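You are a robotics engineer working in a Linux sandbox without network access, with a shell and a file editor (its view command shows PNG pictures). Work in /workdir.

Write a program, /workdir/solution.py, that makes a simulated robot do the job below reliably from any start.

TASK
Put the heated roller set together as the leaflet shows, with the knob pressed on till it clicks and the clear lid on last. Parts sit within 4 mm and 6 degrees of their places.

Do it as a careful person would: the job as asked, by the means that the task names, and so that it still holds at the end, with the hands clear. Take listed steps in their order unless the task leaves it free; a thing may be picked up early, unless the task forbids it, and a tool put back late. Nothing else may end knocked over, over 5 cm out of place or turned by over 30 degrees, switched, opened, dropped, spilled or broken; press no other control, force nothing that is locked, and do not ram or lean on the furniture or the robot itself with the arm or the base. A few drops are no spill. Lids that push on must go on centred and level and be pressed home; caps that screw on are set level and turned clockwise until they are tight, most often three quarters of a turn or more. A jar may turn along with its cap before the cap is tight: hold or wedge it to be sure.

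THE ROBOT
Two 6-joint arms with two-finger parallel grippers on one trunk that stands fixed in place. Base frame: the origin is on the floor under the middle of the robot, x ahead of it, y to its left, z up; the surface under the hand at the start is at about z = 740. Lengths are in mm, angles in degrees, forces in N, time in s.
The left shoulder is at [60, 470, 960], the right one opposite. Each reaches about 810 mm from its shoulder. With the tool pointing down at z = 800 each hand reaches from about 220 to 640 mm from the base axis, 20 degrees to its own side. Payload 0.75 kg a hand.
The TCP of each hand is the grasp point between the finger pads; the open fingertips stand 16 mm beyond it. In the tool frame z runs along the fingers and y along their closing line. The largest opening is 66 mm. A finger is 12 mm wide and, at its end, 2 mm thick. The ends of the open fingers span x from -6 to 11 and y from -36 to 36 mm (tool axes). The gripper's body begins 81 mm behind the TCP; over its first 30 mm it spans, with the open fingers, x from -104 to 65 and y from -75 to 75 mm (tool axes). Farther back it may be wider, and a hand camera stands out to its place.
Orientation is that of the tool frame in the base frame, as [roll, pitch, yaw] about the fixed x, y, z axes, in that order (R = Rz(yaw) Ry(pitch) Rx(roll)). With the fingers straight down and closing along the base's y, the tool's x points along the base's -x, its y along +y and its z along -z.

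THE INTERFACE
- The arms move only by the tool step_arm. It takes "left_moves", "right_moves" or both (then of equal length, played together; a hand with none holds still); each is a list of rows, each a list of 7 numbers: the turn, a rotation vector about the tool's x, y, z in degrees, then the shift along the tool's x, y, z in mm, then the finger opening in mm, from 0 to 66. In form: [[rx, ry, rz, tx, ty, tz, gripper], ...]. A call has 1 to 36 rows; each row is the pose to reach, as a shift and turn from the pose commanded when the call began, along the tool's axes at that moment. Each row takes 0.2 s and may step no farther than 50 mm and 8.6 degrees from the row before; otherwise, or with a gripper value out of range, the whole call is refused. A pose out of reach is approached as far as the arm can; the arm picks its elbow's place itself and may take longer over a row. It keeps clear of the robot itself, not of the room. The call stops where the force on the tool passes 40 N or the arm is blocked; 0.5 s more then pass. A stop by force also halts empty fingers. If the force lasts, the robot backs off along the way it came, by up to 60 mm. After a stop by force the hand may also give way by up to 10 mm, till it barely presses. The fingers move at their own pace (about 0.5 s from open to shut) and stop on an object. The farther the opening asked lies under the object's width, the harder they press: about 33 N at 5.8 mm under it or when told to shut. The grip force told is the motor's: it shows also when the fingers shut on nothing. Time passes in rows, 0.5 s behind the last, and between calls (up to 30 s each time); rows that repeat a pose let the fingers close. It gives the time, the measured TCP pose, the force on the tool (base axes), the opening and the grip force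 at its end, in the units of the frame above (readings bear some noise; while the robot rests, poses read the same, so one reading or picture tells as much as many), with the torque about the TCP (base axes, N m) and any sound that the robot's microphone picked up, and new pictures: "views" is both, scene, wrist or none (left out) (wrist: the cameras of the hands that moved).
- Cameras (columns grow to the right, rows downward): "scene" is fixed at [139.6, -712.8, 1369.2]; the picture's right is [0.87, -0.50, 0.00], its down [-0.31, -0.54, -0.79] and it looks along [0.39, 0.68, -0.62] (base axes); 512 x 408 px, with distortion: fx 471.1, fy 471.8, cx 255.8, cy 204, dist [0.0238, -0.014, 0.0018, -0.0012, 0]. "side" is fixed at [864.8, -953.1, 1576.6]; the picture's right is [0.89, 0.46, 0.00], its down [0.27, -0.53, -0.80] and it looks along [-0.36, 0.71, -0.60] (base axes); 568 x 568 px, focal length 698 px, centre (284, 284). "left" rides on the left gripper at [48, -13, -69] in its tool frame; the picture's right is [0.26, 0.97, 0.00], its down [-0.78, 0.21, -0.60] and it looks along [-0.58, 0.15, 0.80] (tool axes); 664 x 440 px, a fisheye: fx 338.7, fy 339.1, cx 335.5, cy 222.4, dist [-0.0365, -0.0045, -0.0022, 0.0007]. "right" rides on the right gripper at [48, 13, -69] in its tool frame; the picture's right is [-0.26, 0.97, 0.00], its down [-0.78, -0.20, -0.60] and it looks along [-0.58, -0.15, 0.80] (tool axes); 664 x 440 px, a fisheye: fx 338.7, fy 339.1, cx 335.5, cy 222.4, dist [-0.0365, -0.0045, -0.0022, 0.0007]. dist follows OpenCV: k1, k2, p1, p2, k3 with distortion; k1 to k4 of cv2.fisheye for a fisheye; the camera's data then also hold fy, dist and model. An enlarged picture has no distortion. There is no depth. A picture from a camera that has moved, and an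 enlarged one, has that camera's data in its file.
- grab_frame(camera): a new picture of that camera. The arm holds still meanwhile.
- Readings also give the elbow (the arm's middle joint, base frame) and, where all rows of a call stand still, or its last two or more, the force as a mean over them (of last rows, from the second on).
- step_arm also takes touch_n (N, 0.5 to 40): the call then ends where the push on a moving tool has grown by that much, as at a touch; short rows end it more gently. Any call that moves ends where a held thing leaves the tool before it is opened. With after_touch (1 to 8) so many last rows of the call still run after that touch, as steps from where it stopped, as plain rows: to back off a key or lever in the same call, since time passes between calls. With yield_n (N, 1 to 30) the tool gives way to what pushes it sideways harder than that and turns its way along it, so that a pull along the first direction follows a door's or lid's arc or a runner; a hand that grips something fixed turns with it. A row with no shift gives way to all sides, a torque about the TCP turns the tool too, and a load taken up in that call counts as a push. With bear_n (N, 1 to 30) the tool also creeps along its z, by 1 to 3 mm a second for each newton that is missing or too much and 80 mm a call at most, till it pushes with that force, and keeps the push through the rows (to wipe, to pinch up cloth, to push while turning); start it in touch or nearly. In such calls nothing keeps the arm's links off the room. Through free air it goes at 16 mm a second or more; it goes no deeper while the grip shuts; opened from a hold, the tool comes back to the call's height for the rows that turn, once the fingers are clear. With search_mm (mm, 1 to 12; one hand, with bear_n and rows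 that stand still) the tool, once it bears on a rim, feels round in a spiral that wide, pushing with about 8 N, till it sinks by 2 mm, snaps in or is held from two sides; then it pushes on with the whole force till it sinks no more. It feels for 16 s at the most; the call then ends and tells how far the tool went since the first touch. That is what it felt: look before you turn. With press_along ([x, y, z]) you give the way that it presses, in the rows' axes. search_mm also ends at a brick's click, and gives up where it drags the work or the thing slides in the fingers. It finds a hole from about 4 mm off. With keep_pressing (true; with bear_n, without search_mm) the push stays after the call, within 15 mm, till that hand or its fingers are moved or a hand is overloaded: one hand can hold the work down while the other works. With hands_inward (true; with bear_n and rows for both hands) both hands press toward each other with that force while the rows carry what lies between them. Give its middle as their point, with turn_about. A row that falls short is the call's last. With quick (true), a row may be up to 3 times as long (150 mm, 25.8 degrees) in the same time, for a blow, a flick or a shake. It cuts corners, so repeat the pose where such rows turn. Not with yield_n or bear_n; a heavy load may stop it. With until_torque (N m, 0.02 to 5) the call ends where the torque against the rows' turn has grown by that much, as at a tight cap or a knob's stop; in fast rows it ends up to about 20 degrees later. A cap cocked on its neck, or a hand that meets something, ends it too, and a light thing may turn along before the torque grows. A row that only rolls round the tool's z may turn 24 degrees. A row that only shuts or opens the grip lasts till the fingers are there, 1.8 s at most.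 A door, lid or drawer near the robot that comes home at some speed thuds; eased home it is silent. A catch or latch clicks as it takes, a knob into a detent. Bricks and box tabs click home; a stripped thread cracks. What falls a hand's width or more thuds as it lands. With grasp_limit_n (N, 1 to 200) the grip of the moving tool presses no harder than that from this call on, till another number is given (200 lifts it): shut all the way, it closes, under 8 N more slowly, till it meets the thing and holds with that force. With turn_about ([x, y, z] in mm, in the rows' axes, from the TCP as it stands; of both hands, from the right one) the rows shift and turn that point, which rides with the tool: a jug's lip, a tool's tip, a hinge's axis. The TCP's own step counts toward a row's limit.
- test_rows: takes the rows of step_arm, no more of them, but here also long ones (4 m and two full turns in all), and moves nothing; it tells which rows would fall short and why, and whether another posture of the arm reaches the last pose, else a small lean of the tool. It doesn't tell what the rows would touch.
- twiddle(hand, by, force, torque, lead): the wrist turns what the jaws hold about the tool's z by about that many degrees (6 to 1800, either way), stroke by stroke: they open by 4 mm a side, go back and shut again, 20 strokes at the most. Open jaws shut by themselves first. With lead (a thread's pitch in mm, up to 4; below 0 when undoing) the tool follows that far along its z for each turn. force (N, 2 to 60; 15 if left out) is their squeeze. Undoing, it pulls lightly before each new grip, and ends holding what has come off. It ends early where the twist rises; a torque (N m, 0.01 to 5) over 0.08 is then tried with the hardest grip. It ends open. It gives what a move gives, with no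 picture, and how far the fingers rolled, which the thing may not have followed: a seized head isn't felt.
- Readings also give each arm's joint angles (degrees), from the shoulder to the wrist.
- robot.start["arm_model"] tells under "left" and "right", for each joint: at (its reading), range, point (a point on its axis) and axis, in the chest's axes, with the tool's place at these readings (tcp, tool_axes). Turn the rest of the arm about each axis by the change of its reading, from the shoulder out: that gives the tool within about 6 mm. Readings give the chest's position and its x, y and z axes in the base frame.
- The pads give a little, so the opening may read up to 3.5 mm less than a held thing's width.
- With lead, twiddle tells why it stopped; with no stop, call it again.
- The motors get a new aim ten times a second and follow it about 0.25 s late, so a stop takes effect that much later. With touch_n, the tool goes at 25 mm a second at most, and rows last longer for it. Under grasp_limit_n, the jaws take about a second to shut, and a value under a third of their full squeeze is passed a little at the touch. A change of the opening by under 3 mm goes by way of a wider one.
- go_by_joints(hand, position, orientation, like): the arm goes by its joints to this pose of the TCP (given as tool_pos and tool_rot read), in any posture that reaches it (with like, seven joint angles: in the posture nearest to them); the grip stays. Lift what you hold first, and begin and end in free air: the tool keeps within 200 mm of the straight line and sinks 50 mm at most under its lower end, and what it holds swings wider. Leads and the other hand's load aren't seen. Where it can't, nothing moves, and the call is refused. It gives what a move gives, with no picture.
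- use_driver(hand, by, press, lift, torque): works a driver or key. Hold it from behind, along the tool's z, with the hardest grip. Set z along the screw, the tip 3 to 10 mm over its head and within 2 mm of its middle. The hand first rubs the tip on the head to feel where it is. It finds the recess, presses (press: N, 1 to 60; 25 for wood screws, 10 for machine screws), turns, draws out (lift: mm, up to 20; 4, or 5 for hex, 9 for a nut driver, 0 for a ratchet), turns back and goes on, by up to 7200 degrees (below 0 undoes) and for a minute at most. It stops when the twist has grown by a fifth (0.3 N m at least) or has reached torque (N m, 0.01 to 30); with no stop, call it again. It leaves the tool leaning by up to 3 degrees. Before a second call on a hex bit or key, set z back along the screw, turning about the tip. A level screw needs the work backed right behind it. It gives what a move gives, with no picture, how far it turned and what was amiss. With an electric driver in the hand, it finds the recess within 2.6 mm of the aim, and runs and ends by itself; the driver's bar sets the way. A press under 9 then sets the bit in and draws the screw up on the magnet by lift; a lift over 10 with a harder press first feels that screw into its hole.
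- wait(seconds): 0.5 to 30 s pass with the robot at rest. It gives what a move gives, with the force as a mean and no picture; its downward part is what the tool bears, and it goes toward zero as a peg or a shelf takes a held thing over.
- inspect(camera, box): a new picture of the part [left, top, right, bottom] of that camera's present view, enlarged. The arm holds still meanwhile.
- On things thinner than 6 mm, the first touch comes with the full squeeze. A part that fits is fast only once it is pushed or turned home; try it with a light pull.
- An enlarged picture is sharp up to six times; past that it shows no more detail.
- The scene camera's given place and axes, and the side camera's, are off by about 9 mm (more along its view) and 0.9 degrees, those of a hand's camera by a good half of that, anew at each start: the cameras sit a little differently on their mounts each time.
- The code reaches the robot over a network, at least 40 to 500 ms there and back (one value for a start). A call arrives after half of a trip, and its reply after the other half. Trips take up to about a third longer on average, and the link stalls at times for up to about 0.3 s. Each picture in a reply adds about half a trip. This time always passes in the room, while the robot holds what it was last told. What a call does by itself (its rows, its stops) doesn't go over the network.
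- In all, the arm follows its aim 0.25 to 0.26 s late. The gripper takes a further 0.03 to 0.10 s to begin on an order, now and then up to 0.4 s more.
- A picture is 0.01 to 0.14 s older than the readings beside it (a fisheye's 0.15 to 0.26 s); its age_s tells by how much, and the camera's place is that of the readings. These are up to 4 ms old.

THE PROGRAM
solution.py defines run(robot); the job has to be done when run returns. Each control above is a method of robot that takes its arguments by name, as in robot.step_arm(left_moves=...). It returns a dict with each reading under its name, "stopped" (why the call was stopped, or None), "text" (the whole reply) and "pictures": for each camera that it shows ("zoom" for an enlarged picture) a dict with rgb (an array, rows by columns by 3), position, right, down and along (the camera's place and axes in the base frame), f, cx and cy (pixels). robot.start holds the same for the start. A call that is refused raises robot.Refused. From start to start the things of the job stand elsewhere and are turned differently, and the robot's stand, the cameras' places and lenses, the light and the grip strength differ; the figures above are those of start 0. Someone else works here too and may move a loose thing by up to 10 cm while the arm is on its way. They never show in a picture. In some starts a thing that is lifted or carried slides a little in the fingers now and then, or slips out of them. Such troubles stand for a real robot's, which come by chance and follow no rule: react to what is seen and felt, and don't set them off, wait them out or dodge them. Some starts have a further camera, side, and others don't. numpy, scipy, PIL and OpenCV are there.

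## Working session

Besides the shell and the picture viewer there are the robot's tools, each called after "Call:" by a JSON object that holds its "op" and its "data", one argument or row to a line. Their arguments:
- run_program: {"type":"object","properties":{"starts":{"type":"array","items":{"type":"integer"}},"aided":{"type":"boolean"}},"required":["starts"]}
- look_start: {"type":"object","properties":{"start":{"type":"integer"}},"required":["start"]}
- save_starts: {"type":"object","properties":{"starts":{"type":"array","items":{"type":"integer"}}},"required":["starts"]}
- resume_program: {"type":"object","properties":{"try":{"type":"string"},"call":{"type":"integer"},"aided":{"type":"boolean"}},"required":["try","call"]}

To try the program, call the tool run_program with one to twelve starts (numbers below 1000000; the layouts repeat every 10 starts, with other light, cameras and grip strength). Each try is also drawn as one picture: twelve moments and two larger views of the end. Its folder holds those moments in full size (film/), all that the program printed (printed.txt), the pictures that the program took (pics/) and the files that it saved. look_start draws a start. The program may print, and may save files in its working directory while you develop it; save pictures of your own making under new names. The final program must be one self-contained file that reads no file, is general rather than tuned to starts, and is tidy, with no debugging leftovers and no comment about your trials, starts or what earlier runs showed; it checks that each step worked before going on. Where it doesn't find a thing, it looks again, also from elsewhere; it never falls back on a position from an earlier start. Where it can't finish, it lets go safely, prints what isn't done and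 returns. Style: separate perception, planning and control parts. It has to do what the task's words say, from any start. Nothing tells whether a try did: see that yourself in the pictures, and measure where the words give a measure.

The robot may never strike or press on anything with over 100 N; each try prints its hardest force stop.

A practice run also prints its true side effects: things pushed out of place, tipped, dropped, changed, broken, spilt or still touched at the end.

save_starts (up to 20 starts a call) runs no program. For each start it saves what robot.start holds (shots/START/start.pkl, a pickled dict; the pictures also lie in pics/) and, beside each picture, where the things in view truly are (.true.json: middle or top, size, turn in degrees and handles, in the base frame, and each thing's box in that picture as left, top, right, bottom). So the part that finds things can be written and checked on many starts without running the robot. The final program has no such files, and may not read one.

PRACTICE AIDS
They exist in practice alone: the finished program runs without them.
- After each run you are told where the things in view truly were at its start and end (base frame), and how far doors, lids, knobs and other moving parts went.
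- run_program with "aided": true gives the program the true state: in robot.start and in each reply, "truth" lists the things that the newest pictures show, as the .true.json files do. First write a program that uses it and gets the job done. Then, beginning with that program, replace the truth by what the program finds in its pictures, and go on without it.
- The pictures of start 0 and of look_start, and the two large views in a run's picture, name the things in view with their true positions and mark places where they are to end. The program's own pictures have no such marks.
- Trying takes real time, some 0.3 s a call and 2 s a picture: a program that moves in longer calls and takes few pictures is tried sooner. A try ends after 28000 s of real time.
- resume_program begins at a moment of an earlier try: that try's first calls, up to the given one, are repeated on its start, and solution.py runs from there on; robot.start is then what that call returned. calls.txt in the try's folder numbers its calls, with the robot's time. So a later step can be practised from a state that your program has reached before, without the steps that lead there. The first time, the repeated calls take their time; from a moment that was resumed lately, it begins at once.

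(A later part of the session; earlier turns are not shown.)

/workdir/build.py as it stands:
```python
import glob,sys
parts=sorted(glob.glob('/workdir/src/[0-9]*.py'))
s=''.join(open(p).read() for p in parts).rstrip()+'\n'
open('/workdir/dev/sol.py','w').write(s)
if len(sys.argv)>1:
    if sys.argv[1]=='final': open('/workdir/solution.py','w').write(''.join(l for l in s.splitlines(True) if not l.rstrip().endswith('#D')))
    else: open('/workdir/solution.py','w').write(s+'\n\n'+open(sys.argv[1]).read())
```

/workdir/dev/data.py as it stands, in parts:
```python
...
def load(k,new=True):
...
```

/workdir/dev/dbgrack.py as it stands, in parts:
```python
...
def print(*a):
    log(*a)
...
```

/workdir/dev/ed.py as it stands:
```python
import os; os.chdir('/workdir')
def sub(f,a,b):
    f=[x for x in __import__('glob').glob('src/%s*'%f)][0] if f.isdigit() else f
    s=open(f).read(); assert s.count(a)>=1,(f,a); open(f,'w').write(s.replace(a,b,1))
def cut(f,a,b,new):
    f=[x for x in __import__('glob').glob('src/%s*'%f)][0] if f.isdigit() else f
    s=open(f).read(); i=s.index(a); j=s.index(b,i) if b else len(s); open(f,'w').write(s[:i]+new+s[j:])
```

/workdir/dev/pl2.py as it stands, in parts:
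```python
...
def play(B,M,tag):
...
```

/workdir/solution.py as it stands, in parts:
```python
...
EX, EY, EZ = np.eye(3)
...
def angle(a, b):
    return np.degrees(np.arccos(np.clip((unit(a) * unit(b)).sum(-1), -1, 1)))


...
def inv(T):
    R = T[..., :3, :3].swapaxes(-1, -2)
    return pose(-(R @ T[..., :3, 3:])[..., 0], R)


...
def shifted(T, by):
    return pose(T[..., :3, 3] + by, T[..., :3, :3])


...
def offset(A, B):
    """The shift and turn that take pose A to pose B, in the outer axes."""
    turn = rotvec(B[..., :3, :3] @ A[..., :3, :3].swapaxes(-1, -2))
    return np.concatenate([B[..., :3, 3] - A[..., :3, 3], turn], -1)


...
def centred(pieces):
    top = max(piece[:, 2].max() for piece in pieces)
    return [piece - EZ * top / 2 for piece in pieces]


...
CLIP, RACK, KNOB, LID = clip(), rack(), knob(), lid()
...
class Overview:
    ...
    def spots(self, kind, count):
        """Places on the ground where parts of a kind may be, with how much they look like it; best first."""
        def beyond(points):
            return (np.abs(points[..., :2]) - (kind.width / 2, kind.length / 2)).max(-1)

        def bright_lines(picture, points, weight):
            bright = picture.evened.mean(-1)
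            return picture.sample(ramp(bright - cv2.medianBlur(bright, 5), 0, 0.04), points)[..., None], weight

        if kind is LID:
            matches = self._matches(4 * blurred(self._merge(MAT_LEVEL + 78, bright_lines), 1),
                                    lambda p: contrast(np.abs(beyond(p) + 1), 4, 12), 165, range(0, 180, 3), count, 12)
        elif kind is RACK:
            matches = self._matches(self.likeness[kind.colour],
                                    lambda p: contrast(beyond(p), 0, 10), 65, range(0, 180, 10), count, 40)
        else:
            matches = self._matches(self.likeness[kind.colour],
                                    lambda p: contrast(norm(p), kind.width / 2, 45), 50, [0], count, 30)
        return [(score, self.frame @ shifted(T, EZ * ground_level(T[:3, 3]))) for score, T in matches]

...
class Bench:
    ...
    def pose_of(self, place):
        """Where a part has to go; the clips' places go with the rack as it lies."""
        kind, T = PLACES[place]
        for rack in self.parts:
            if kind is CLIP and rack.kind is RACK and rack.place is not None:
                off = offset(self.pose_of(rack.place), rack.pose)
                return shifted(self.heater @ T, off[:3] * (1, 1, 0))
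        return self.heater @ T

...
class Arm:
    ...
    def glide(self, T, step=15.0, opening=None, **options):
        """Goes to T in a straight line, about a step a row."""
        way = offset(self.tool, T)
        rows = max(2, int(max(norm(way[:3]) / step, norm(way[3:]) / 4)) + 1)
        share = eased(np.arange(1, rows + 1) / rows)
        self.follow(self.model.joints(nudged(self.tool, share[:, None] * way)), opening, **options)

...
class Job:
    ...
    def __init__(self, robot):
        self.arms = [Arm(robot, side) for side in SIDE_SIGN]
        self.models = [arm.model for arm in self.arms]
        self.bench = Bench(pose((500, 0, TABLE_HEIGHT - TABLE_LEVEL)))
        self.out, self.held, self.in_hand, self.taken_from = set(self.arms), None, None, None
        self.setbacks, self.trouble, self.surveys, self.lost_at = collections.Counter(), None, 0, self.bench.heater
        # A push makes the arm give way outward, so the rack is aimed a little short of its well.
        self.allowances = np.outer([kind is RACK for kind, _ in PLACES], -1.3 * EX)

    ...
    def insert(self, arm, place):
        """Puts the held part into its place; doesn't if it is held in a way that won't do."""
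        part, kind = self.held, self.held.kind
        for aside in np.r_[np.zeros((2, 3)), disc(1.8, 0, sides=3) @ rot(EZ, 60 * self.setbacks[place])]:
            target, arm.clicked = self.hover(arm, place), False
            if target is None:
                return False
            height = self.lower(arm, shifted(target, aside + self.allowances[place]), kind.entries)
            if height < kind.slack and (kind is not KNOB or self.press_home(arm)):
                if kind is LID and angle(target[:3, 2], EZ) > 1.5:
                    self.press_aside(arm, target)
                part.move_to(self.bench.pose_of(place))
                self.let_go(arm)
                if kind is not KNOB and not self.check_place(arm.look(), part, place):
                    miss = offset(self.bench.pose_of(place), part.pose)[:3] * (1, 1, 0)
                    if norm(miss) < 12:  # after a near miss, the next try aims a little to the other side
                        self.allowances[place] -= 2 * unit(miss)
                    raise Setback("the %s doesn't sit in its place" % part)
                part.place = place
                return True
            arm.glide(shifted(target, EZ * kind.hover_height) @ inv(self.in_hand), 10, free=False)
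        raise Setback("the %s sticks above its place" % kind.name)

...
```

Call:
{"op": "run_program", "data": {
  "starts": [57,58,59,60,61,62,63,64,66,95]
}}

```text
start 57: the program ran to its end; ended at 1071 s after 545 calls; force stops 0; side effects: none; picture: runs/033_start57/film.png
truly, at the start (base frame, mm): large hair roller middle [557.0, -194.0, 779.0], turned 77.0 degrees; large hair roller middle [484.0, -176.0, 779.0], turned -34.0 degrees; large hair roller middle [435.0, -265.0, 779.0], turned -62.0 degrees; large hair roller middle [723.0, -153.0, 758.0], turned -82.0 degrees; medium hair roller middle [309.0, -118.0, 771.0], turned 172.0 degrees; medium hair roller middle [314.0, -346.0, 755.0], turned 133.0 degrees; medium hair roller middle [537.0, -306.0, 779.0], turned 135.0 degrees; small hair roller middle [570.0, -410.0, 771.0], turned 80.0 degrees; small hair roller middle [359.0, -111.0, 779.0], turned -166.0 degrees; small hair roller middle [627.0, -256.0, 779.0], turned 19.0 degrees; clip rack middle [383.0, -17.0, 761.0], turned 0.0 degrees; claw clip middle [390.0, 338.0, 767.0], turned -7.0 degrees; claw clip middle [303.0, -23.0, 759.0], turned 74.0 degrees; claw clip middle [477.0, -112.0, 767.0], turned 93.0 degrees; claw clip middle [542.0, -101.0, 767.0], turned -27.0 degrees; clear heater lid middle [548.0, 362.0, 800.0], turned -83.0 degrees
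truly, at the end (base frame, mm): large hair roller middle [620.0, 97.0, 824.0], turned 106.0 degrees; large hair roller middle [619.0, -19.0, 824.0], turned 69.0 degrees; large hair roller middle [619.0, 39.0, 824.0], turned -2.0 degrees; large hair roller middle [620.0, 155.0, 824.0], turned -178.0 degrees; medium hair roller middle [567.0, 52.0, 824.0], turned 170.0 degrees; medium hair roller middle [567.0, 157.0, 824.0], turned -100.0 degrees; medium hair roller middle [568.0, 105.0, 824.0], turned -136.0 degrees; small hair roller middle [516.0, 105.0, 824.0], turned 51.0 degrees; small hair roller middle [517.0, 52.0, 824.0], turned -167.0 degrees; small hair roller middle [518.0, 158.0, 824.0], turned -175.0 degrees; clip rack middle [545.0, -12.0, 806.0], turned -91.0 degrees; claw clip middle [513.0, -11.0, 818.0], turned -90.0 degrees; claw clip middle [558.0, -11.0, 818.0], turned -91.0 degrees; claw clip middle [579.0, -13.0, 818.0], turned 90.0 degrees; claw clip middle [535.0, -11.0, 818.0], turned -90.0 degrees; clear heater lid middle [569.0, 69.0, 836.0], turned -90.0 degrees
The set is put together.

start 58: the program ran to its end; ended at 1210 s after 613 calls; force stops 0; side effects: none; picture: runs/033_start58/film.png
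truly, at the start (base frame, mm): large hair roller middle [651.0, -162.0, 779.0], turned 70.0 degrees; large hair roller middle [410.0, -305.0, 779.0], turned 86.0 degrees; large hair roller middle [525.0, -99.0, 779.0], turned -67.0 degrees; large hair roller middle [422.0, -370.0, 771.0], turned -123.0 degrees; medium hair roller middle [452.0, -119.0, 779.0], turned -28.0 degrees; medium hair roller middle [469.0, -216.0, 779.0], turned 106.0 degrees; medium hair roller middle [564.0, -346.0, 771.0], turned 154.0 degrees; small hair roller middle [312.0, 74.0, 771.0], turned -79.0 degrees; small hair roller middle [573.0, -270.0, 779.0], turned -177.0 degrees; small hair roller middle [313.0, -209.0, 771.0], turned 135.0 degrees; clip rack middle [368.0, -52.0, 761.0], turned -109.0 degrees; claw clip middle [342.0, 434.0, 767.0], turned 15.0 degrees; claw clip middle [372.0, 52.0, 767.0], turned 5.0 degrees; claw clip middle [345.0, 286.0, 767.0], turned -70.0 degrees; claw clip middle [577.0, 228.0, 767.0], turned 178.0 degrees; clear heater lid middle [545.0, 338.0, 800.0], turned 0.0 degrees
truly, at the end (base frame, mm): large hair roller middle [620.0, 155.0, 824.0], turned 158.0 degrees; large hair roller middle [620.0, -19.0, 824.0], turned -122.0 degrees; large hair roller middle [620.0, 38.0, 824.0], turned -28.0 degrees; large hair roller middle [621.0, 97.0, 824.0], turned -94.0 degrees; medium hair roller middle [568.0, 52.0, 824.0], turned 2.0 degrees; medium hair roller middle [567.0, 106.0, 824.0], turned -165.0 degrees; medium hair roller middle [568.0, 158.0, 824.0], turned -131.0 degrees; small hair roller middle [517.0, 52.0, 824.0], turned 64.0 degrees; small hair roller middle [517.0, 158.0, 824.0], turned -132.0 degrees; small hair roller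 middle [517.0, 105.0, 824.0], turned -136.0 degrees; clip rack middle [544.0, -11.0, 806.0], turned -90.0 degrees; claw clip middle [532.0, -11.0, 818.0], turned -90.0 degrees; claw clip middle [577.0, -10.0, 818.0], turned -90.0 degrees; claw clip middle [555.0, -11.0, 818.0], turned -91.0 degrees; claw clip middle [509.0, -12.0, 818.0], turned 90.0 degrees; clear heater lid middle [569.0, 69.0, 836.0], turned -90.0 degrees
The set is put together.

start 59: the program ran to its end; ended at 1241 s after 599 calls; force stops 0; side effects: none; picture: runs/033_start59/film.png
truly, at the start (base frame, mm): large hair roller middle [430.0, -126.0, 779.0], turned -117.0 degrees; large hair roller middle [314.0, -259.0, 771.0], turned -6.0 degrees; large hair roller middle [587.0, -280.0, 779.0], turned 13.0 degrees; large hair roller middle [585.0, -221.0, 779.0], turned 13.0 degrees; medium hair roller middle [435.0, -352.0, 771.0], turned 146.0 degrees; medium hair roller middle [407.0, -51.0, 779.0], turned 96.0 degrees; medium hair roller middle [328.0, -358.0, 771.0], turned -67.0 degrees; small hair roller middle [323.0, -3.0, 771.0], turned -176.0 degrees; small hair roller middle [500.0, -296.0, 779.0], turned 151.0 degrees; small hair roller middle [514.0, -112.0, 779.0], turned -6.0 degrees; clip rack middle [372.0, 63.0, 761.0], turned -110.0 degrees; claw clip middle [421.0, 242.0, 767.0], turned -146.0 degrees; claw clip middle [379.0, 360.0, 767.0], turned -172.0 degrees; claw clip middle [321.0, 391.0, 759.0], turned 100.0 degrees; claw clip middle [320.0, 221.0, 759.0], turned 171.0 degrees; clear heater lid middle [565.0, 356.0, 800.0], turned -99.0 degrees
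truly, at the end (base frame, mm): large hair roller middle [620.0, -20.0, 824.0], turned -161.0 degrees; large hair roller middle [619.0, 97.0, 824.0], turned 24.0 degrees; large hair roller middle [620.0, 39.0, 824.0], turned 178.0 degrees; large hair roller middle [620.0, 155.0, 824.0], turned 149.0 degrees; medium hair roller middle [567.0, 158.0, 824.0], turned 177.0 degrees; medium hair roller middle [567.0, 51.0, 824.0], turned 140.0 degrees; medium hair roller middle [567.0, 105.0, 824.0], turned -22.0 degrees; small hair roller middle [517.0, 52.0, 824.0], turned -85.0 degrees; small hair roller middle [516.0, 158.0, 824.0], turned -149.0 degrees; small hair roller middle [517.0, 106.0, 824.0], turned 25.0 degrees; clip rack middle [546.0, -12.0, 806.0], turned -90.0 degrees; claw clip middle [534.0, -13.0, 818.0], turned -90.0 degrees; claw clip middle [557.0, -12.0, 818.0], turned 90.0 degrees; claw clip middle [512.0, -13.0, 818.0], turned -90.0 degrees; claw clip middle [579.0, -12.0, 818.0], turned 90.0 degrees; clear heater lid middle [570.0, 69.0, 836.0], turned -90.0 degrees
The set is put together.

start 60: the program ran to its end; ended at 1352 s after 652 calls; force stops 0; side effects: none; picture: runs/033_start60/film.png
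truly, at the start (base frame, mm): large hair roller middle [561.0, -350.0, 771.0], turned -102.0 degrees; large hair roller middle [729.0, -191.0, 758.0], turned -101.0 degrees; large hair roller middle [455.0, -190.0, 779.0], turned -10.0 degrees; large hair roller middle [443.0, -368.0, 771.0], turned 4.0 degrees; medium hair roller middle [641.0, -239.0, 779.0], turned -177.0 degrees; medium hair roller middle [321.0, 186.0, 771.0], turned 23.0 degrees; medium hair roller middle [563.0, -238.0, 779.0], turned 49.0 degrees; small hair roller middle [320.0, -216.0, 771.0], turned -49.0 degrees; small hair roller middle [371.0, -369.0, 752.0], turned 10.0 degrees; small hair roller middle [601.0, -166.0, 779.0], turned -5.0 degrees; clip rack middle [407.0, -106.0, 761.0], turned -96.0 degrees; claw clip middle [371.0, 124.0, 767.0], turned 3.0 degrees; claw clip middle [327.0, 53.0, 759.0], turned -104.0 degrees; claw clip middle [578.0, 267.0, 767.0], turned 130.0 degrees; claw clip middle [408.0, 36.0, 767.0], turned -127.0 degrees; clear heater lid middle [546.0, 384.0, 800.0], turned -179.0 degrees
truly, at the end (base frame, mm): large hair roller middle [619.0, -19.0, 824.0], turned -130.0 degrees; large hair roller middle [620.0, 155.0, 824.0], turned -142.0 degrees; large hair roller middle [620.0, 39.0, 824.0], turned -102.0 degrees; large hair roller middle [620.0, 98.0, 824.0], turned -101.0 degrees; medium hair roller middle [568.0, 105.0, 824.0], turned -87.0 degrees; medium hair roller middle [567.0, 51.0, 824.0], turned -113.0 degrees; medium hair roller middle [567.0, 158.0, 824.0], turned 124.0 degrees; small hair roller middle [517.0, 106.0, 824.0], turned 40.0 degrees; small hair roller middle [516.0, 158.0, 824.0], turned 178.0 degrees; small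 hair roller middle [516.0, 52.0, 824.0], turned 54.0 degrees; clip rack middle [544.0, -11.0, 806.0], turned -90.0 degrees; claw clip middle [577.0, -12.0, 818.0], turned -90.0 degrees; claw clip middle [554.0, -13.0, 818.0], turned -90.0 degrees; claw clip middle [512.0, -11.0, 818.0], turned 90.0 degrees; claw clip middle [533.0, -10.0, 818.0], turned 90.0 degrees; clear heater lid middle [569.0, 69.0, 836.0], turned -90.0 degrees
The set is put together.

start 61: the program ran to its end; ended at 1172 s after 495 calls; force stops 0; side effects: none; picture: runs/033_start61/film.png
truly, at the start (base frame, mm): large hair roller middle [726.0, -199.0, 758.0], turned -92.0 degrees; large hair roller middle [366.0, -304.0, 779.0], turned -31.0 degrees; large hair roller middle [600.0, -100.0, 779.0], turned 134.0 degrees; large hair roller middle [399.0, -125.0, 779.0], turned -85.0 degrees; medium hair roller middle [426.0, -352.0, 771.0], turned -17.0 degrees; medium hair roller middle [613.0, -371.0, 771.0], turned 151.0 degrees; medium hair roller middle [584.0, -296.0, 779.0], turned 22.0 degrees; small hair roller middle [306.0, -101.0, 752.0], turned -87.0 degrees; small hair roller middle [368.0, -366.0, 771.0], turned 24.0 degrees; small hair roller middle [444.0, -249.0, 779.0], turned 7.0 degrees; clip rack middle [397.0, 36.0, 761.0], turned 165.0 degrees; claw clip middle [374.0, 137.0, 767.0], turned -107.0 degrees; claw clip middle [307.0, -18.0, 749.0], turned 91.0 degrees; claw clip middle [310.0, 127.0, 759.0], turned 67.0 degrees; claw clip middle [321.0, 296.0, 759.0], turned -11.0 degrees; clear heater lid middle [550.0, 375.0, 800.0], turned -64.0 degrees
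truly, at the end (base frame, mm): large hair roller middle [620.0, 155.0, 824.0], turned -83.0 degrees; large hair roller middle [620.0, 97.0, 824.0], turned 34.0 degrees; large hair roller middle [620.0, -19.0, 824.0], turned -166.0 degrees; large hair roller middle [620.0, 40.0, 824.0], turned -25.0 degrees; medium hair roller middle [567.0, 105.0, 824.0], turned 42.0 degrees; medium hair roller middle [567.0, 159.0, 824.0], turned 166.0 degrees; medium hair roller middle [567.0, 52.0, 824.0], turned -38.0 degrees; small hair roller middle [517.0, 105.0, 824.0], turned 126.0 degrees; small hair roller middle [517.0, 158.0, 824.0], turned 38.0 degrees; small hair roller middle [517.0, 52.0, 824.0], turned -29.0 degrees; clip rack middle [544.0, -11.0, 806.0], turned 90.0 degrees; claw clip middle [534.0, -11.0, 818.0], turned -90.0 degrees; claw clip middle [555.0, -10.0, 818.0], turned -90.0 degrees; claw clip middle [510.0, -11.0, 818.0], turned -90.0 degrees; claw clip middle [577.0, -12.0, 818.0], turned 88.0 degrees; clear heater lid middle [569.0, 69.0, 836.0], turned -90.0 degrees
The set is put together.

start 62: the program ran to its end; ended at 1164 s after 575 calls; force stops 0; side effects: none; picture: runs/033_start62/film.png
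truly, at the start (base frame, mm): large hair roller middle [328.0, -348.0, 771.0], turned -53.0 degrees; large hair roller middle [315.0, -124.0, 771.0], turned 48.0 degrees; large hair roller middle [397.0, -127.0, 779.0], turned -47.0 degrees; large hair roller middle [518.0, -157.0, 779.0], turned 168.0 degrees; medium hair roller middle [561.0, -386.0, 771.0], turned 136.0 degrees; medium hair roller middle [639.0, -198.0, 779.0], turned -106.0 degrees; medium hair roller middle [500.0, -234.0, 779.0], turned 34.0 degrees; small hair roller middle [389.0, -352.0, 771.0], turned -138.0 degrees; small hair roller middle [507.0, -101.0, 779.0], turned -144.0 degrees; small hair roller middle [605.0, -270.0, 779.0], turned 73.0 degrees; clip rack middle [344.0, 157.0, 761.0], turned -102.0 degrees; claw clip middle [303.0, 377.0, 759.0], turned 80.0 degrees; claw clip middle [353.0, 14.0, 767.0], turned 134.0 degrees; claw clip middle [311.0, -64.0, 759.0], turned 60.0 degrees; claw clip middle [321.0, 67.0, 759.0], turned 3.0 degrees; clear heater lid middle [567.0, 429.0, 800.0], turned -105.0 degrees
truly, at the end (base frame, mm): large hair roller middle [620.0, 98.0, 824.0], turned -9.0 degrees; large hair roller middle [619.0, -19.0, 824.0], turned 10.0 degrees; large hair roller middle [620.0, 40.0, 824.0], turned 13.0 degrees; large hair roller middle [620.0, 155.0, 824.0], turned 155.0 degrees; medium hair roller middle [567.0, 106.0, 824.0], turned 7.0 degrees; medium hair roller middle [567.0, 158.0, 824.0], turned -31.0 degrees; medium hair roller middle [566.0, 52.0, 824.0], turned -28.0 degrees; small hair roller middle [517.0, 158.0, 824.0], turned 167.0 degrees; small hair roller middle [517.0, 106.0, 824.0], turned -113.0 degrees; small hair roller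 middle [518.0, 52.0, 824.0], turned 150.0 degrees; clip rack middle [544.0, -12.0, 806.0], turned -90.0 degrees; claw clip middle [511.0, -12.0, 818.0], turned -90.0 degrees; claw clip middle [534.0, -11.0, 818.0], turned -91.0 degrees; claw clip middle [577.0, -12.0, 818.0], turned -90.0 degrees; claw clip middle [555.0, -13.0, 818.0], turned -90.0 degrees; clear heater lid middle [569.0, 69.0, 836.0], turned 90.0 degrees
The set is put together.

start 63: the program ran to its end; ended at 1199 s after 543 calls; force stops 0; side effects: none; picture: runs/033_start63/film.png
truly, at the start (base frame, mm): large hair roller middle [393.0, 101.0, 779.0], turned 172.0 degrees; large hair roller middle [533.0, -378.0, 758.0], turned -9.0 degrees; large hair roller middle [517.0, -262.0, 779.0], turned -57.0 degrees; large hair roller middle [316.0, -263.0, 771.0], turned 28.0 degrees; medium hair roller middle [613.0, -317.0, 779.0], turned 94.0 degrees; medium hair roller middle [322.0, 71.0, 771.0], turned 79.0 degrees; medium hair roller middle [418.0, -420.0, 771.0], turned 77.0 degrees; small hair roller middle [425.0, -264.0, 779.0], turned 26.0 degrees; small hair roller middle [386.0, -152.0, 779.0], turned 72.0 degrees; small hair roller middle [594.0, -227.0, 779.0], turned 74.0 degrees; clip rack middle [383.0, -17.0, 761.0], turned 0.0 degrees; claw clip middle [312.0, 425.0, 759.0], turned -149.0 degrees; claw clip middle [374.0, 422.0, 767.0], turned 81.0 degrees; claw clip middle [314.0, -92.0, 759.0], turned -146.0 degrees; claw clip middle [321.0, 123.0, 759.0], turned -100.0 degrees; clear heater lid middle [545.0, 338.0, 800.0], turned 0.0 degrees
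truly, at the end (base frame, mm): large hair roller middle [619.0, 40.0, 824.0], turned -83.0 degrees; large hair roller middle [619.0, -19.0, 824.0], turned -137.0 degrees; large hair roller middle [620.0, 98.0, 824.0], turned -27.0 degrees; large hair roller middle [620.0, 156.0, 824.0], turned 57.0 degrees; medium hair roller middle [567.0, 158.0, 824.0], turned -43.0 degrees; medium hair roller middle [567.0, 52.0, 824.0], turned -161.0 degrees; medium hair roller middle [567.0, 105.0, 824.0], turned 78.0 degrees; small hair roller middle [516.0, 105.0, 824.0], turned -5.0 degrees; small hair roller middle [517.0, 53.0, 824.0], turned 27.0 degrees; small hair roller middle [517.0, 159.0, 824.0], turned -121.0 degrees; clip rack middle [545.0, -11.0, 806.0], turned -90.0 degrees; claw clip middle [512.0, -11.0, 818.0], turned 90.0 degrees; claw clip middle [555.0, -12.0, 818.0], turned 90.0 degrees; claw clip middle [578.0, -10.0, 818.0], turned 90.0 degrees; claw clip middle [535.0, -10.0, 818.0], turned 90.0 degrees; clear heater lid middle [569.0, 69.0, 836.0], turned 90.0 degrees
The set is put together.

start 64: the program ran to its end; ended at 1286 s after 676 calls; force stops 0; side effects: none; picture: runs/033_start64/film.png
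truly, at the start (base frame, mm): large hair roller middle [595.0, -377.0, 771.0], turned 73.0 degrees; large hair roller middle [620.0, -170.0, 779.0], turned -82.0 degrees; large hair roller middle [596.0, -282.0, 779.0], turned 13.0 degrees; large hair roller middle [383.0, -361.0, 771.0], turned -160.0 degrees; medium hair roller middle [314.0, -73.0, 771.0], turned -45.0 degrees; medium hair roller middle [564.0, -172.0, 779.0], turned 4.0 degrees; medium hair roller middle [488.0, -192.0, 779.0], turned -22.0 degrees; small hair roller middle [436.0, -209.0, 779.0], turned 60.0 degrees; small hair roller middle [443.0, -102.0, 779.0], turned -149.0 degrees; small hair roller middle [596.0, -92.0, 779.0], turned -139.0 degrees; clip rack middle [392.0, 37.0, 761.0], turned -1.0 degrees; claw clip middle [352.0, 255.0, 767.0], turned -14.0 degrees; claw clip middle [305.0, 70.0, 749.0], turned -77.0 degrees; claw clip middle [312.0, -115.0, 749.0], turned -104.0 degrees; claw clip middle [307.0, 177.0, 749.0], turned 114.0 degrees; clear heater lid middle [571.0, 405.0, 799.0], turned 170.0 degrees
truly, at the end (base frame, mm): large hair roller middle [619.0, 39.0, 824.0], turned 153.0 degrees; large hair roller middle [621.0, 155.0, 824.0], turned -6.0 degrees; large hair roller middle [620.0, -19.0, 824.0], turned 15.0 degrees; large hair roller middle [621.0, 98.0, 824.0], turned -86.0 degrees; medium hair roller middle [566.0, 52.0, 824.0], turned 29.0 degrees; medium hair roller middle [567.0, 157.0, 824.0], turned 18.0 degrees; medium hair roller middle [567.0, 106.0, 824.0], turned 24.0 degrees; small hair roller middle [518.0, 105.0, 824.0], turned 44.0 degrees; small hair roller middle [516.0, 52.0, 824.0], turned -123.0 degrees; small hair roller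 middle [517.0, 159.0, 824.0], turned -64.0 degrees; clip rack middle [545.0, -12.0, 806.0], turned -90.0 degrees; claw clip middle [579.0, -12.0, 818.0], turned -90.0 degrees; claw clip middle [555.0, -12.0, 818.0], turned 90.0 degrees; claw clip middle [533.0, -12.0, 818.0], turned 90.0 degrees; claw clip middle [510.0, -13.0, 818.0], turned -90.0 degrees; clear heater lid middle [571.0, 69.0, 836.0], turned -90.0 degrees
The set is put together.

start 66: the program ran to its end; ended at 1033 s after 540 calls; force stops 0; side effects: none; picture: runs/033_start66/film.png
truly, at the start (base frame, mm): large hair roller middle [596.0, -99.0, 779.0], turned 159.0 degrees; large hair roller middle [466.0, -189.0, 779.0], turned 179.0 degrees; large hair roller middle [550.0, -351.0, 771.0], turned -153.0 degrees; large hair roller middle [634.0, -373.0, 758.0], turned 4.0 degrees; medium hair roller middle [483.0, -261.0, 779.0], turned 106.0 degrees; medium hair roller middle [501.0, -423.0, 771.0], turned -129.0 degrees; medium hair roller middle [639.0, -154.0, 779.0], turned 22.0 degrees; small hair roller middle [580.0, -214.0, 779.0], turned -84.0 degrees; small hair roller middle [391.0, -146.0, 779.0], turned 32.0 degrees; small hair roller middle [384.0, -67.0, 779.0], turned -165.0 degrees; clip rack middle [338.0, 11.0, 761.0], turned -124.0 degrees; claw clip middle [378.0, 174.0, 767.0], turned -14.0 degrees; claw clip middle [386.0, 257.0, 767.0], turned 22.0 degrees; claw clip middle [341.0, 96.0, 767.0], turned -145.0 degrees; claw clip middle [318.0, 155.0, 759.0], turned -1.0 degrees; clear heater lid middle [536.0, 386.0, 800.0], turned -75.0 degrees
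truly, at the end (base frame, mm): large hair roller middle [621.0, 97.0, 824.0], turned -96.0 degrees; large hair roller middle [620.0, 39.0, 824.0], turned 164.0 degrees; large hair roller middle [621.0, -19.0, 824.0], turned -47.0 degrees; large hair roller middle [620.0, 155.0, 824.0], turned 51.0 degrees; medium hair roller middle [568.0, 104.0, 824.0], turned 166.0 degrees; medium hair roller middle [568.0, 52.0, 824.0], turned -144.0 degrees; medium hair roller middle [566.0, 158.0, 824.0], turned 128.0 degrees; small hair roller middle [517.0, 157.0, 824.0], turned -68.0 degrees; small hair roller middle [518.0, 105.0, 824.0], turned 77.0 degrees; small hair roller middle [517.0, 53.0, 824.0], turned -151.0 degrees; clip rack middle [546.0, -12.0, 806.0], turned 90.0 degrees; claw clip middle [513.0, -12.0, 818.0], turned -90.0 degrees; claw clip middle [536.0, -12.0, 818.0], turned 90.0 degrees; claw clip middle [558.0, -11.0, 818.0], turned 90.0 degrees; claw clip middle [579.0, -11.0, 818.0], turned -89.0 degrees; clear heater lid middle [570.0, 69.0, 836.0], turned 90.0 degrees
The set is put together.

start 95: the program ran to its end; ended at 1366 s after 705 calls; force stops 0; side effects: none; picture: runs/033_start95/film.png
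truly, at the start (base frame, mm): large hair roller middle [699.0, -237.0, 779.0], turned -14.0 degrees; large hair roller middle [352.0, -172.0, 771.0], turned 122.0 degrees; large hair roller middle [522.0, -439.0, 771.0], turned 4.0 degrees; large hair roller middle [417.0, -91.0, 779.0], turned -52.0 degrees; medium hair roller middle [403.0, -399.0, 771.0], turned 134.0 degrees; medium hair roller middle [667.0, -161.0, 779.0], turned 52.0 degrees; medium hair roller middle [561.0, -253.0, 779.0], turned 142.0 degrees; small hair roller middle [539.0, -157.0, 779.0], turned 131.0 degrees; small hair roller middle [479.0, -369.0, 779.0], turned -59.0 degrees; small hair roller middle [424.0, 110.0, 779.0], turned 123.0 degrees; clip rack middle [387.0, 172.0, 761.0], turned -96.0 degrees; claw clip middle [443.0, 343.0, 767.0], turned 93.0 degrees; claw clip middle [356.0, 280.0, 749.0], turned -107.0 degrees; claw clip middle [354.0, 395.0, 749.0], turned -90.0 degrees; claw clip middle [392.0, -34.0, 767.0], turned -108.0 degrees; clear heater lid middle [627.0, 309.0, 800.0], turned 100.0 degrees
truly, at the end (base frame, mm): large hair roller middle [670.0, 105.0, 824.0], turned 31.0 degrees; large hair roller middle [670.0, 47.0, 824.0], turned -172.0 degrees; large hair roller middle [670.0, -69.0, 824.0], turned -70.0 degrees; large hair roller middle [670.0, -11.0, 824.0], turned -111.0 degrees; medium hair roller middle [617.0, 55.0, 824.0], turned -180.0 degrees; medium hair roller middle [617.0, 107.0, 824.0], turned 156.0 degrees; medium hair roller middle [618.0, 2.0, 824.0], turned 82.0 degrees; small hair roller middle [568.0, 55.0, 824.0], turned 55.0 degrees; small hair roller middle [568.0, 108.0, 824.0], turned -28.0 degrees; small hair roller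 middle [568.0, 1.0, 824.0], turned -147.0 degrees; clip rack middle [594.0, -63.0, 806.0], turned 90.0 degrees; claw clip middle [606.0, -62.0, 818.0], turned -90.0 degrees; claw clip middle [561.0, -62.0, 818.0], turned 90.0 degrees; claw clip middle [583.0, -62.0, 818.0], turned 90.0 degrees; claw clip middle [627.0, -62.0, 818.0], turned -90.0 degrees; clear heater lid middle [621.0, 18.0, 836.0], turned 90.0 degrees
The set is put together.
```

View /workdir/runs/033_start58/film.png

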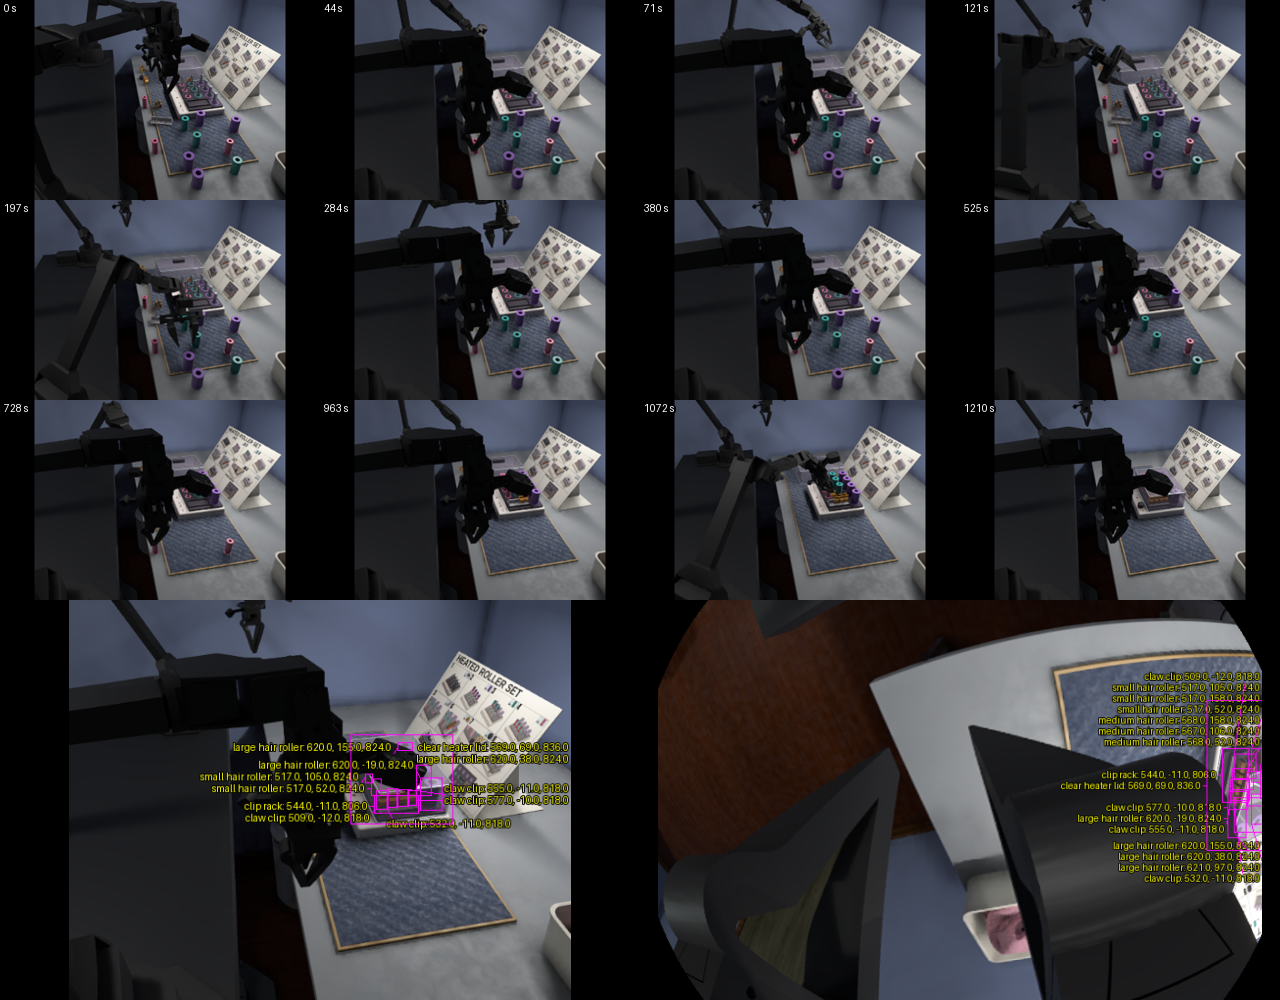

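```bash
cd /workdir; ls runs/033_start58 runs/033_start58/film; ls shots | head -30; ls shots/0 shots/0/pics 2>/dev/null; python3 - <<'E'
import json,glob
f=sorted(glob.glob('/workdir/shots/0/**/*.true.json',recursive=True))
print(f)
d=json.load(open(f[-1]))
print(json.dumps(d)[:3000])
E
```

```text
runs/033_start58:
calls.txt
film
film.png
pics
printed.txt
solution.py

runs/033_start58/film:
00_0s.png
01_44s.png
02_71s.png
03_121s.png
04_197s.png
05_284s.png
06_380s.png
07_525s.png
08_728s.png
09_963s.png
10_1072s.png
11_1210s.png
0
1
10
11
12
13
14
15
16
17
18
19
2
3
4
5
6
7
8
9
shots/0:
pics
start.pkl

shots/0/pics:
000_left.json
000_left.png
000_left.true.json
000_right.json
000_right.png
000_right.true.json
000_scene.json
000_scene.png
000_scene.true.json
000_side.json
000_side.png
000_side.true.json
['/workdir/shots/0/pics/000_left.true.json', '/workdir/shots/0/pics/000_right.true.json', '/workdir/shots/0/pics/000_scene.true.json', '/workdir/shots/0/pics/000_side.true.json']
{"time_s": 0.0, "things": [{"name": "large hair roller", "centre": [561.0, -350.0, 771.0], "size": [38.0, 36.0, 62.0], "yaw": -102.0, "tilt": 0, "foot_top_z": [740.0, 802.0], "box": [272, 426, 298, 473]}, {"name": "large hair roller", "centre": [729.0, -191.0, 758.0], "size": [38.0, 36.0, 62.0], "yaw": -101.0, "tilt": 90, "foot_top_z": [732.0, 784.0], "box": [405, 401, 452, 441]}, {"name": "large hair roller", "centre": [455.0, -190.0, 779.0], "size": [38.0, 36.0, 62.0], "yaw": -10.0, "tilt": 0, "foot_top_z": [748.0, 810.0], "box": [260, 335, 283, 377]}, {"name": "large hair roller", "centre": [443.0, -368.0, 771.0], "size": [38.0, 36.0, 62.0], "yaw": 4.0, "tilt": 0, "foot_top_z": [740.0, 802.0], "box": [195, 407, 223, 453]}, {"name": "medium hair roller", "centre": [641.0, -239.0, 779.0], "size":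 [32.0, 30.0, 62.0], "yaw": -177.0, "tilt": 0, "foot_top_z": [748.0, 810.0], "box": [353, 392, 376, 434]}, {"name": "medium hair roller", "centre": [321.0, 186.0, 771.0], "size": [32.0, 30.0, 62.0], "yaw": 23.0, "tilt": 0, "foot_top_z": [740.0, 802.0], "box": [290, 217, 305, 249]}, {"name": "medium hair roller", "centre": [563.0, -238.0, 779.0], "size": [32.0, 30.0, 62.0], "yaw": 49.0, "tilt": 0, "foot_top_z": [748.0, 810.0], "box": [308, 375, 329, 417]}, {"name": "small hair roller", "centre": [320.0, -216.0, 771.0], "size": [25.0, 24.0, 62.0], "yaw": -49.0, "tilt": 0, "foot_top_z": [740.0, 802.0], "box": [186, 327, 203, 363]}, {"name": "small hair roller", "centre": [371.0, -369.0, 752.0], "size": [25.0, 24.0, 62.0], "yaw": 10.0, "tilt": 90, "foot_top_z": [740.0, 764.0], "box": [155, 404, 186, 443]}, {"name": "small hair roller", "centre": [601.0, -166.0, 779.0], "size": [25.0, 24.0, 62.0], "yaw": -5.0, "tilt": 0, "foot_top_z": [748.0, 810.0], "box": [349, 356, 367, 394]}, {"name": "clip rack", "centre": [407.0, -106.0, 761.0], "size": [41.0, 92.0, 26.0], "yaw": -96.0, "tilt": 0, "foot_top_z": [748.0, 774.0], "box": [242, 313, 297, 348]}, {"name": "claw clip", "centre": [371.0, 124.0, 767.0], "size": [30.0, 18.0, 38.0], "yaw": 3.0, "tilt": 0, "foot_top_z": [748.0, 786.0], "box": [297, 244, 314, 266]}, {"name": "claw clip", "centre": [327.0, 53.0, 759.0], "size": [30.0, 18.0, 38.0], "yaw": -104.0, "tilt": 0, "foot_top_z": [740.0, 778.0], "box": [263, 259, 279, 282]}, {"name": "claw clip", "centre": [578.0, 267.0, 767.0], "size": [30.0, 18.0, 38.0], "yaw": 130.0, "tilt": 0, "foot_top_z": [748.0, 786.0], "box": [417, 235, 431, 256]}, {"name": "claw clip", "centre": [408.0, 36.0, 767.0], "size": [30.0, 18.0, 38.0], "yaw": -127.0, "tilt": 0, "foot_top_z": [748.0, 786.0], "box":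 [295, 271, 312, 294]}, {"name": "clear heater lid", "centre": [546.0, 384.0, 800.0], "size": [246.0, 166.0, 104.0], "yaw": -179.0, "tilt": 0, "foot_top_z": [748.0, 852.0], "box": [362, 165, 495, 255]}]}
```

```bash
cd /workdir; python3 - <<'E'
import sys; sys.path.insert(0,'/workdir/dev')
from ed import *
sub('50','''the clips' places go with the rack as it lies."""''','''the clips' places go with the rack as it lies, less so along it, where they have play."""''')
sub('50',"off[:3] * (1, 1, 0))\n        return self.heater @ T","off[:3] * (0.5, 1, 0))\n        return self.heater @ T")
sub('80',"""                if kind is LID and angle(target[:3, 2], EZ) > 1.5:
""","""                if kind is RACK:
                    arm.glide(shifted(target, EZ * min(height, 0.5)) @ inv(self.in_hand), free=False)
                    print("  centred", offset(target, arm.tool @ self.in_hand))  #D
                if kind is LID and angle(target[:3, 2], EZ) > 1.5:
""")
sub('80',"so the rack is aimed a little short of its well.","so the rack is let into its well a little short, and then centred.")
E
python3 build.py final; awk 'length>120' solution.py; python3 build.py dev/dbg.py
```

```text
        """Where a part has to go; the clips' places go with the rack as it lies, less so along it, where they have play."""
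```

```bash
cd /workdir; python3 - <<'E'
import sys; sys.path.insert(0,'/workdir/dev')
from ed import *
sub('50','''the clips' places go with the rack as it lies, less so along it, where they have play."""''','''the clips' places follow the rack, though only by half where they have play."""''')
E
python3 build.py final; awk 'length>120' solution.py; python3 build.py dev/dbg.py
```

```text
(no output)
```

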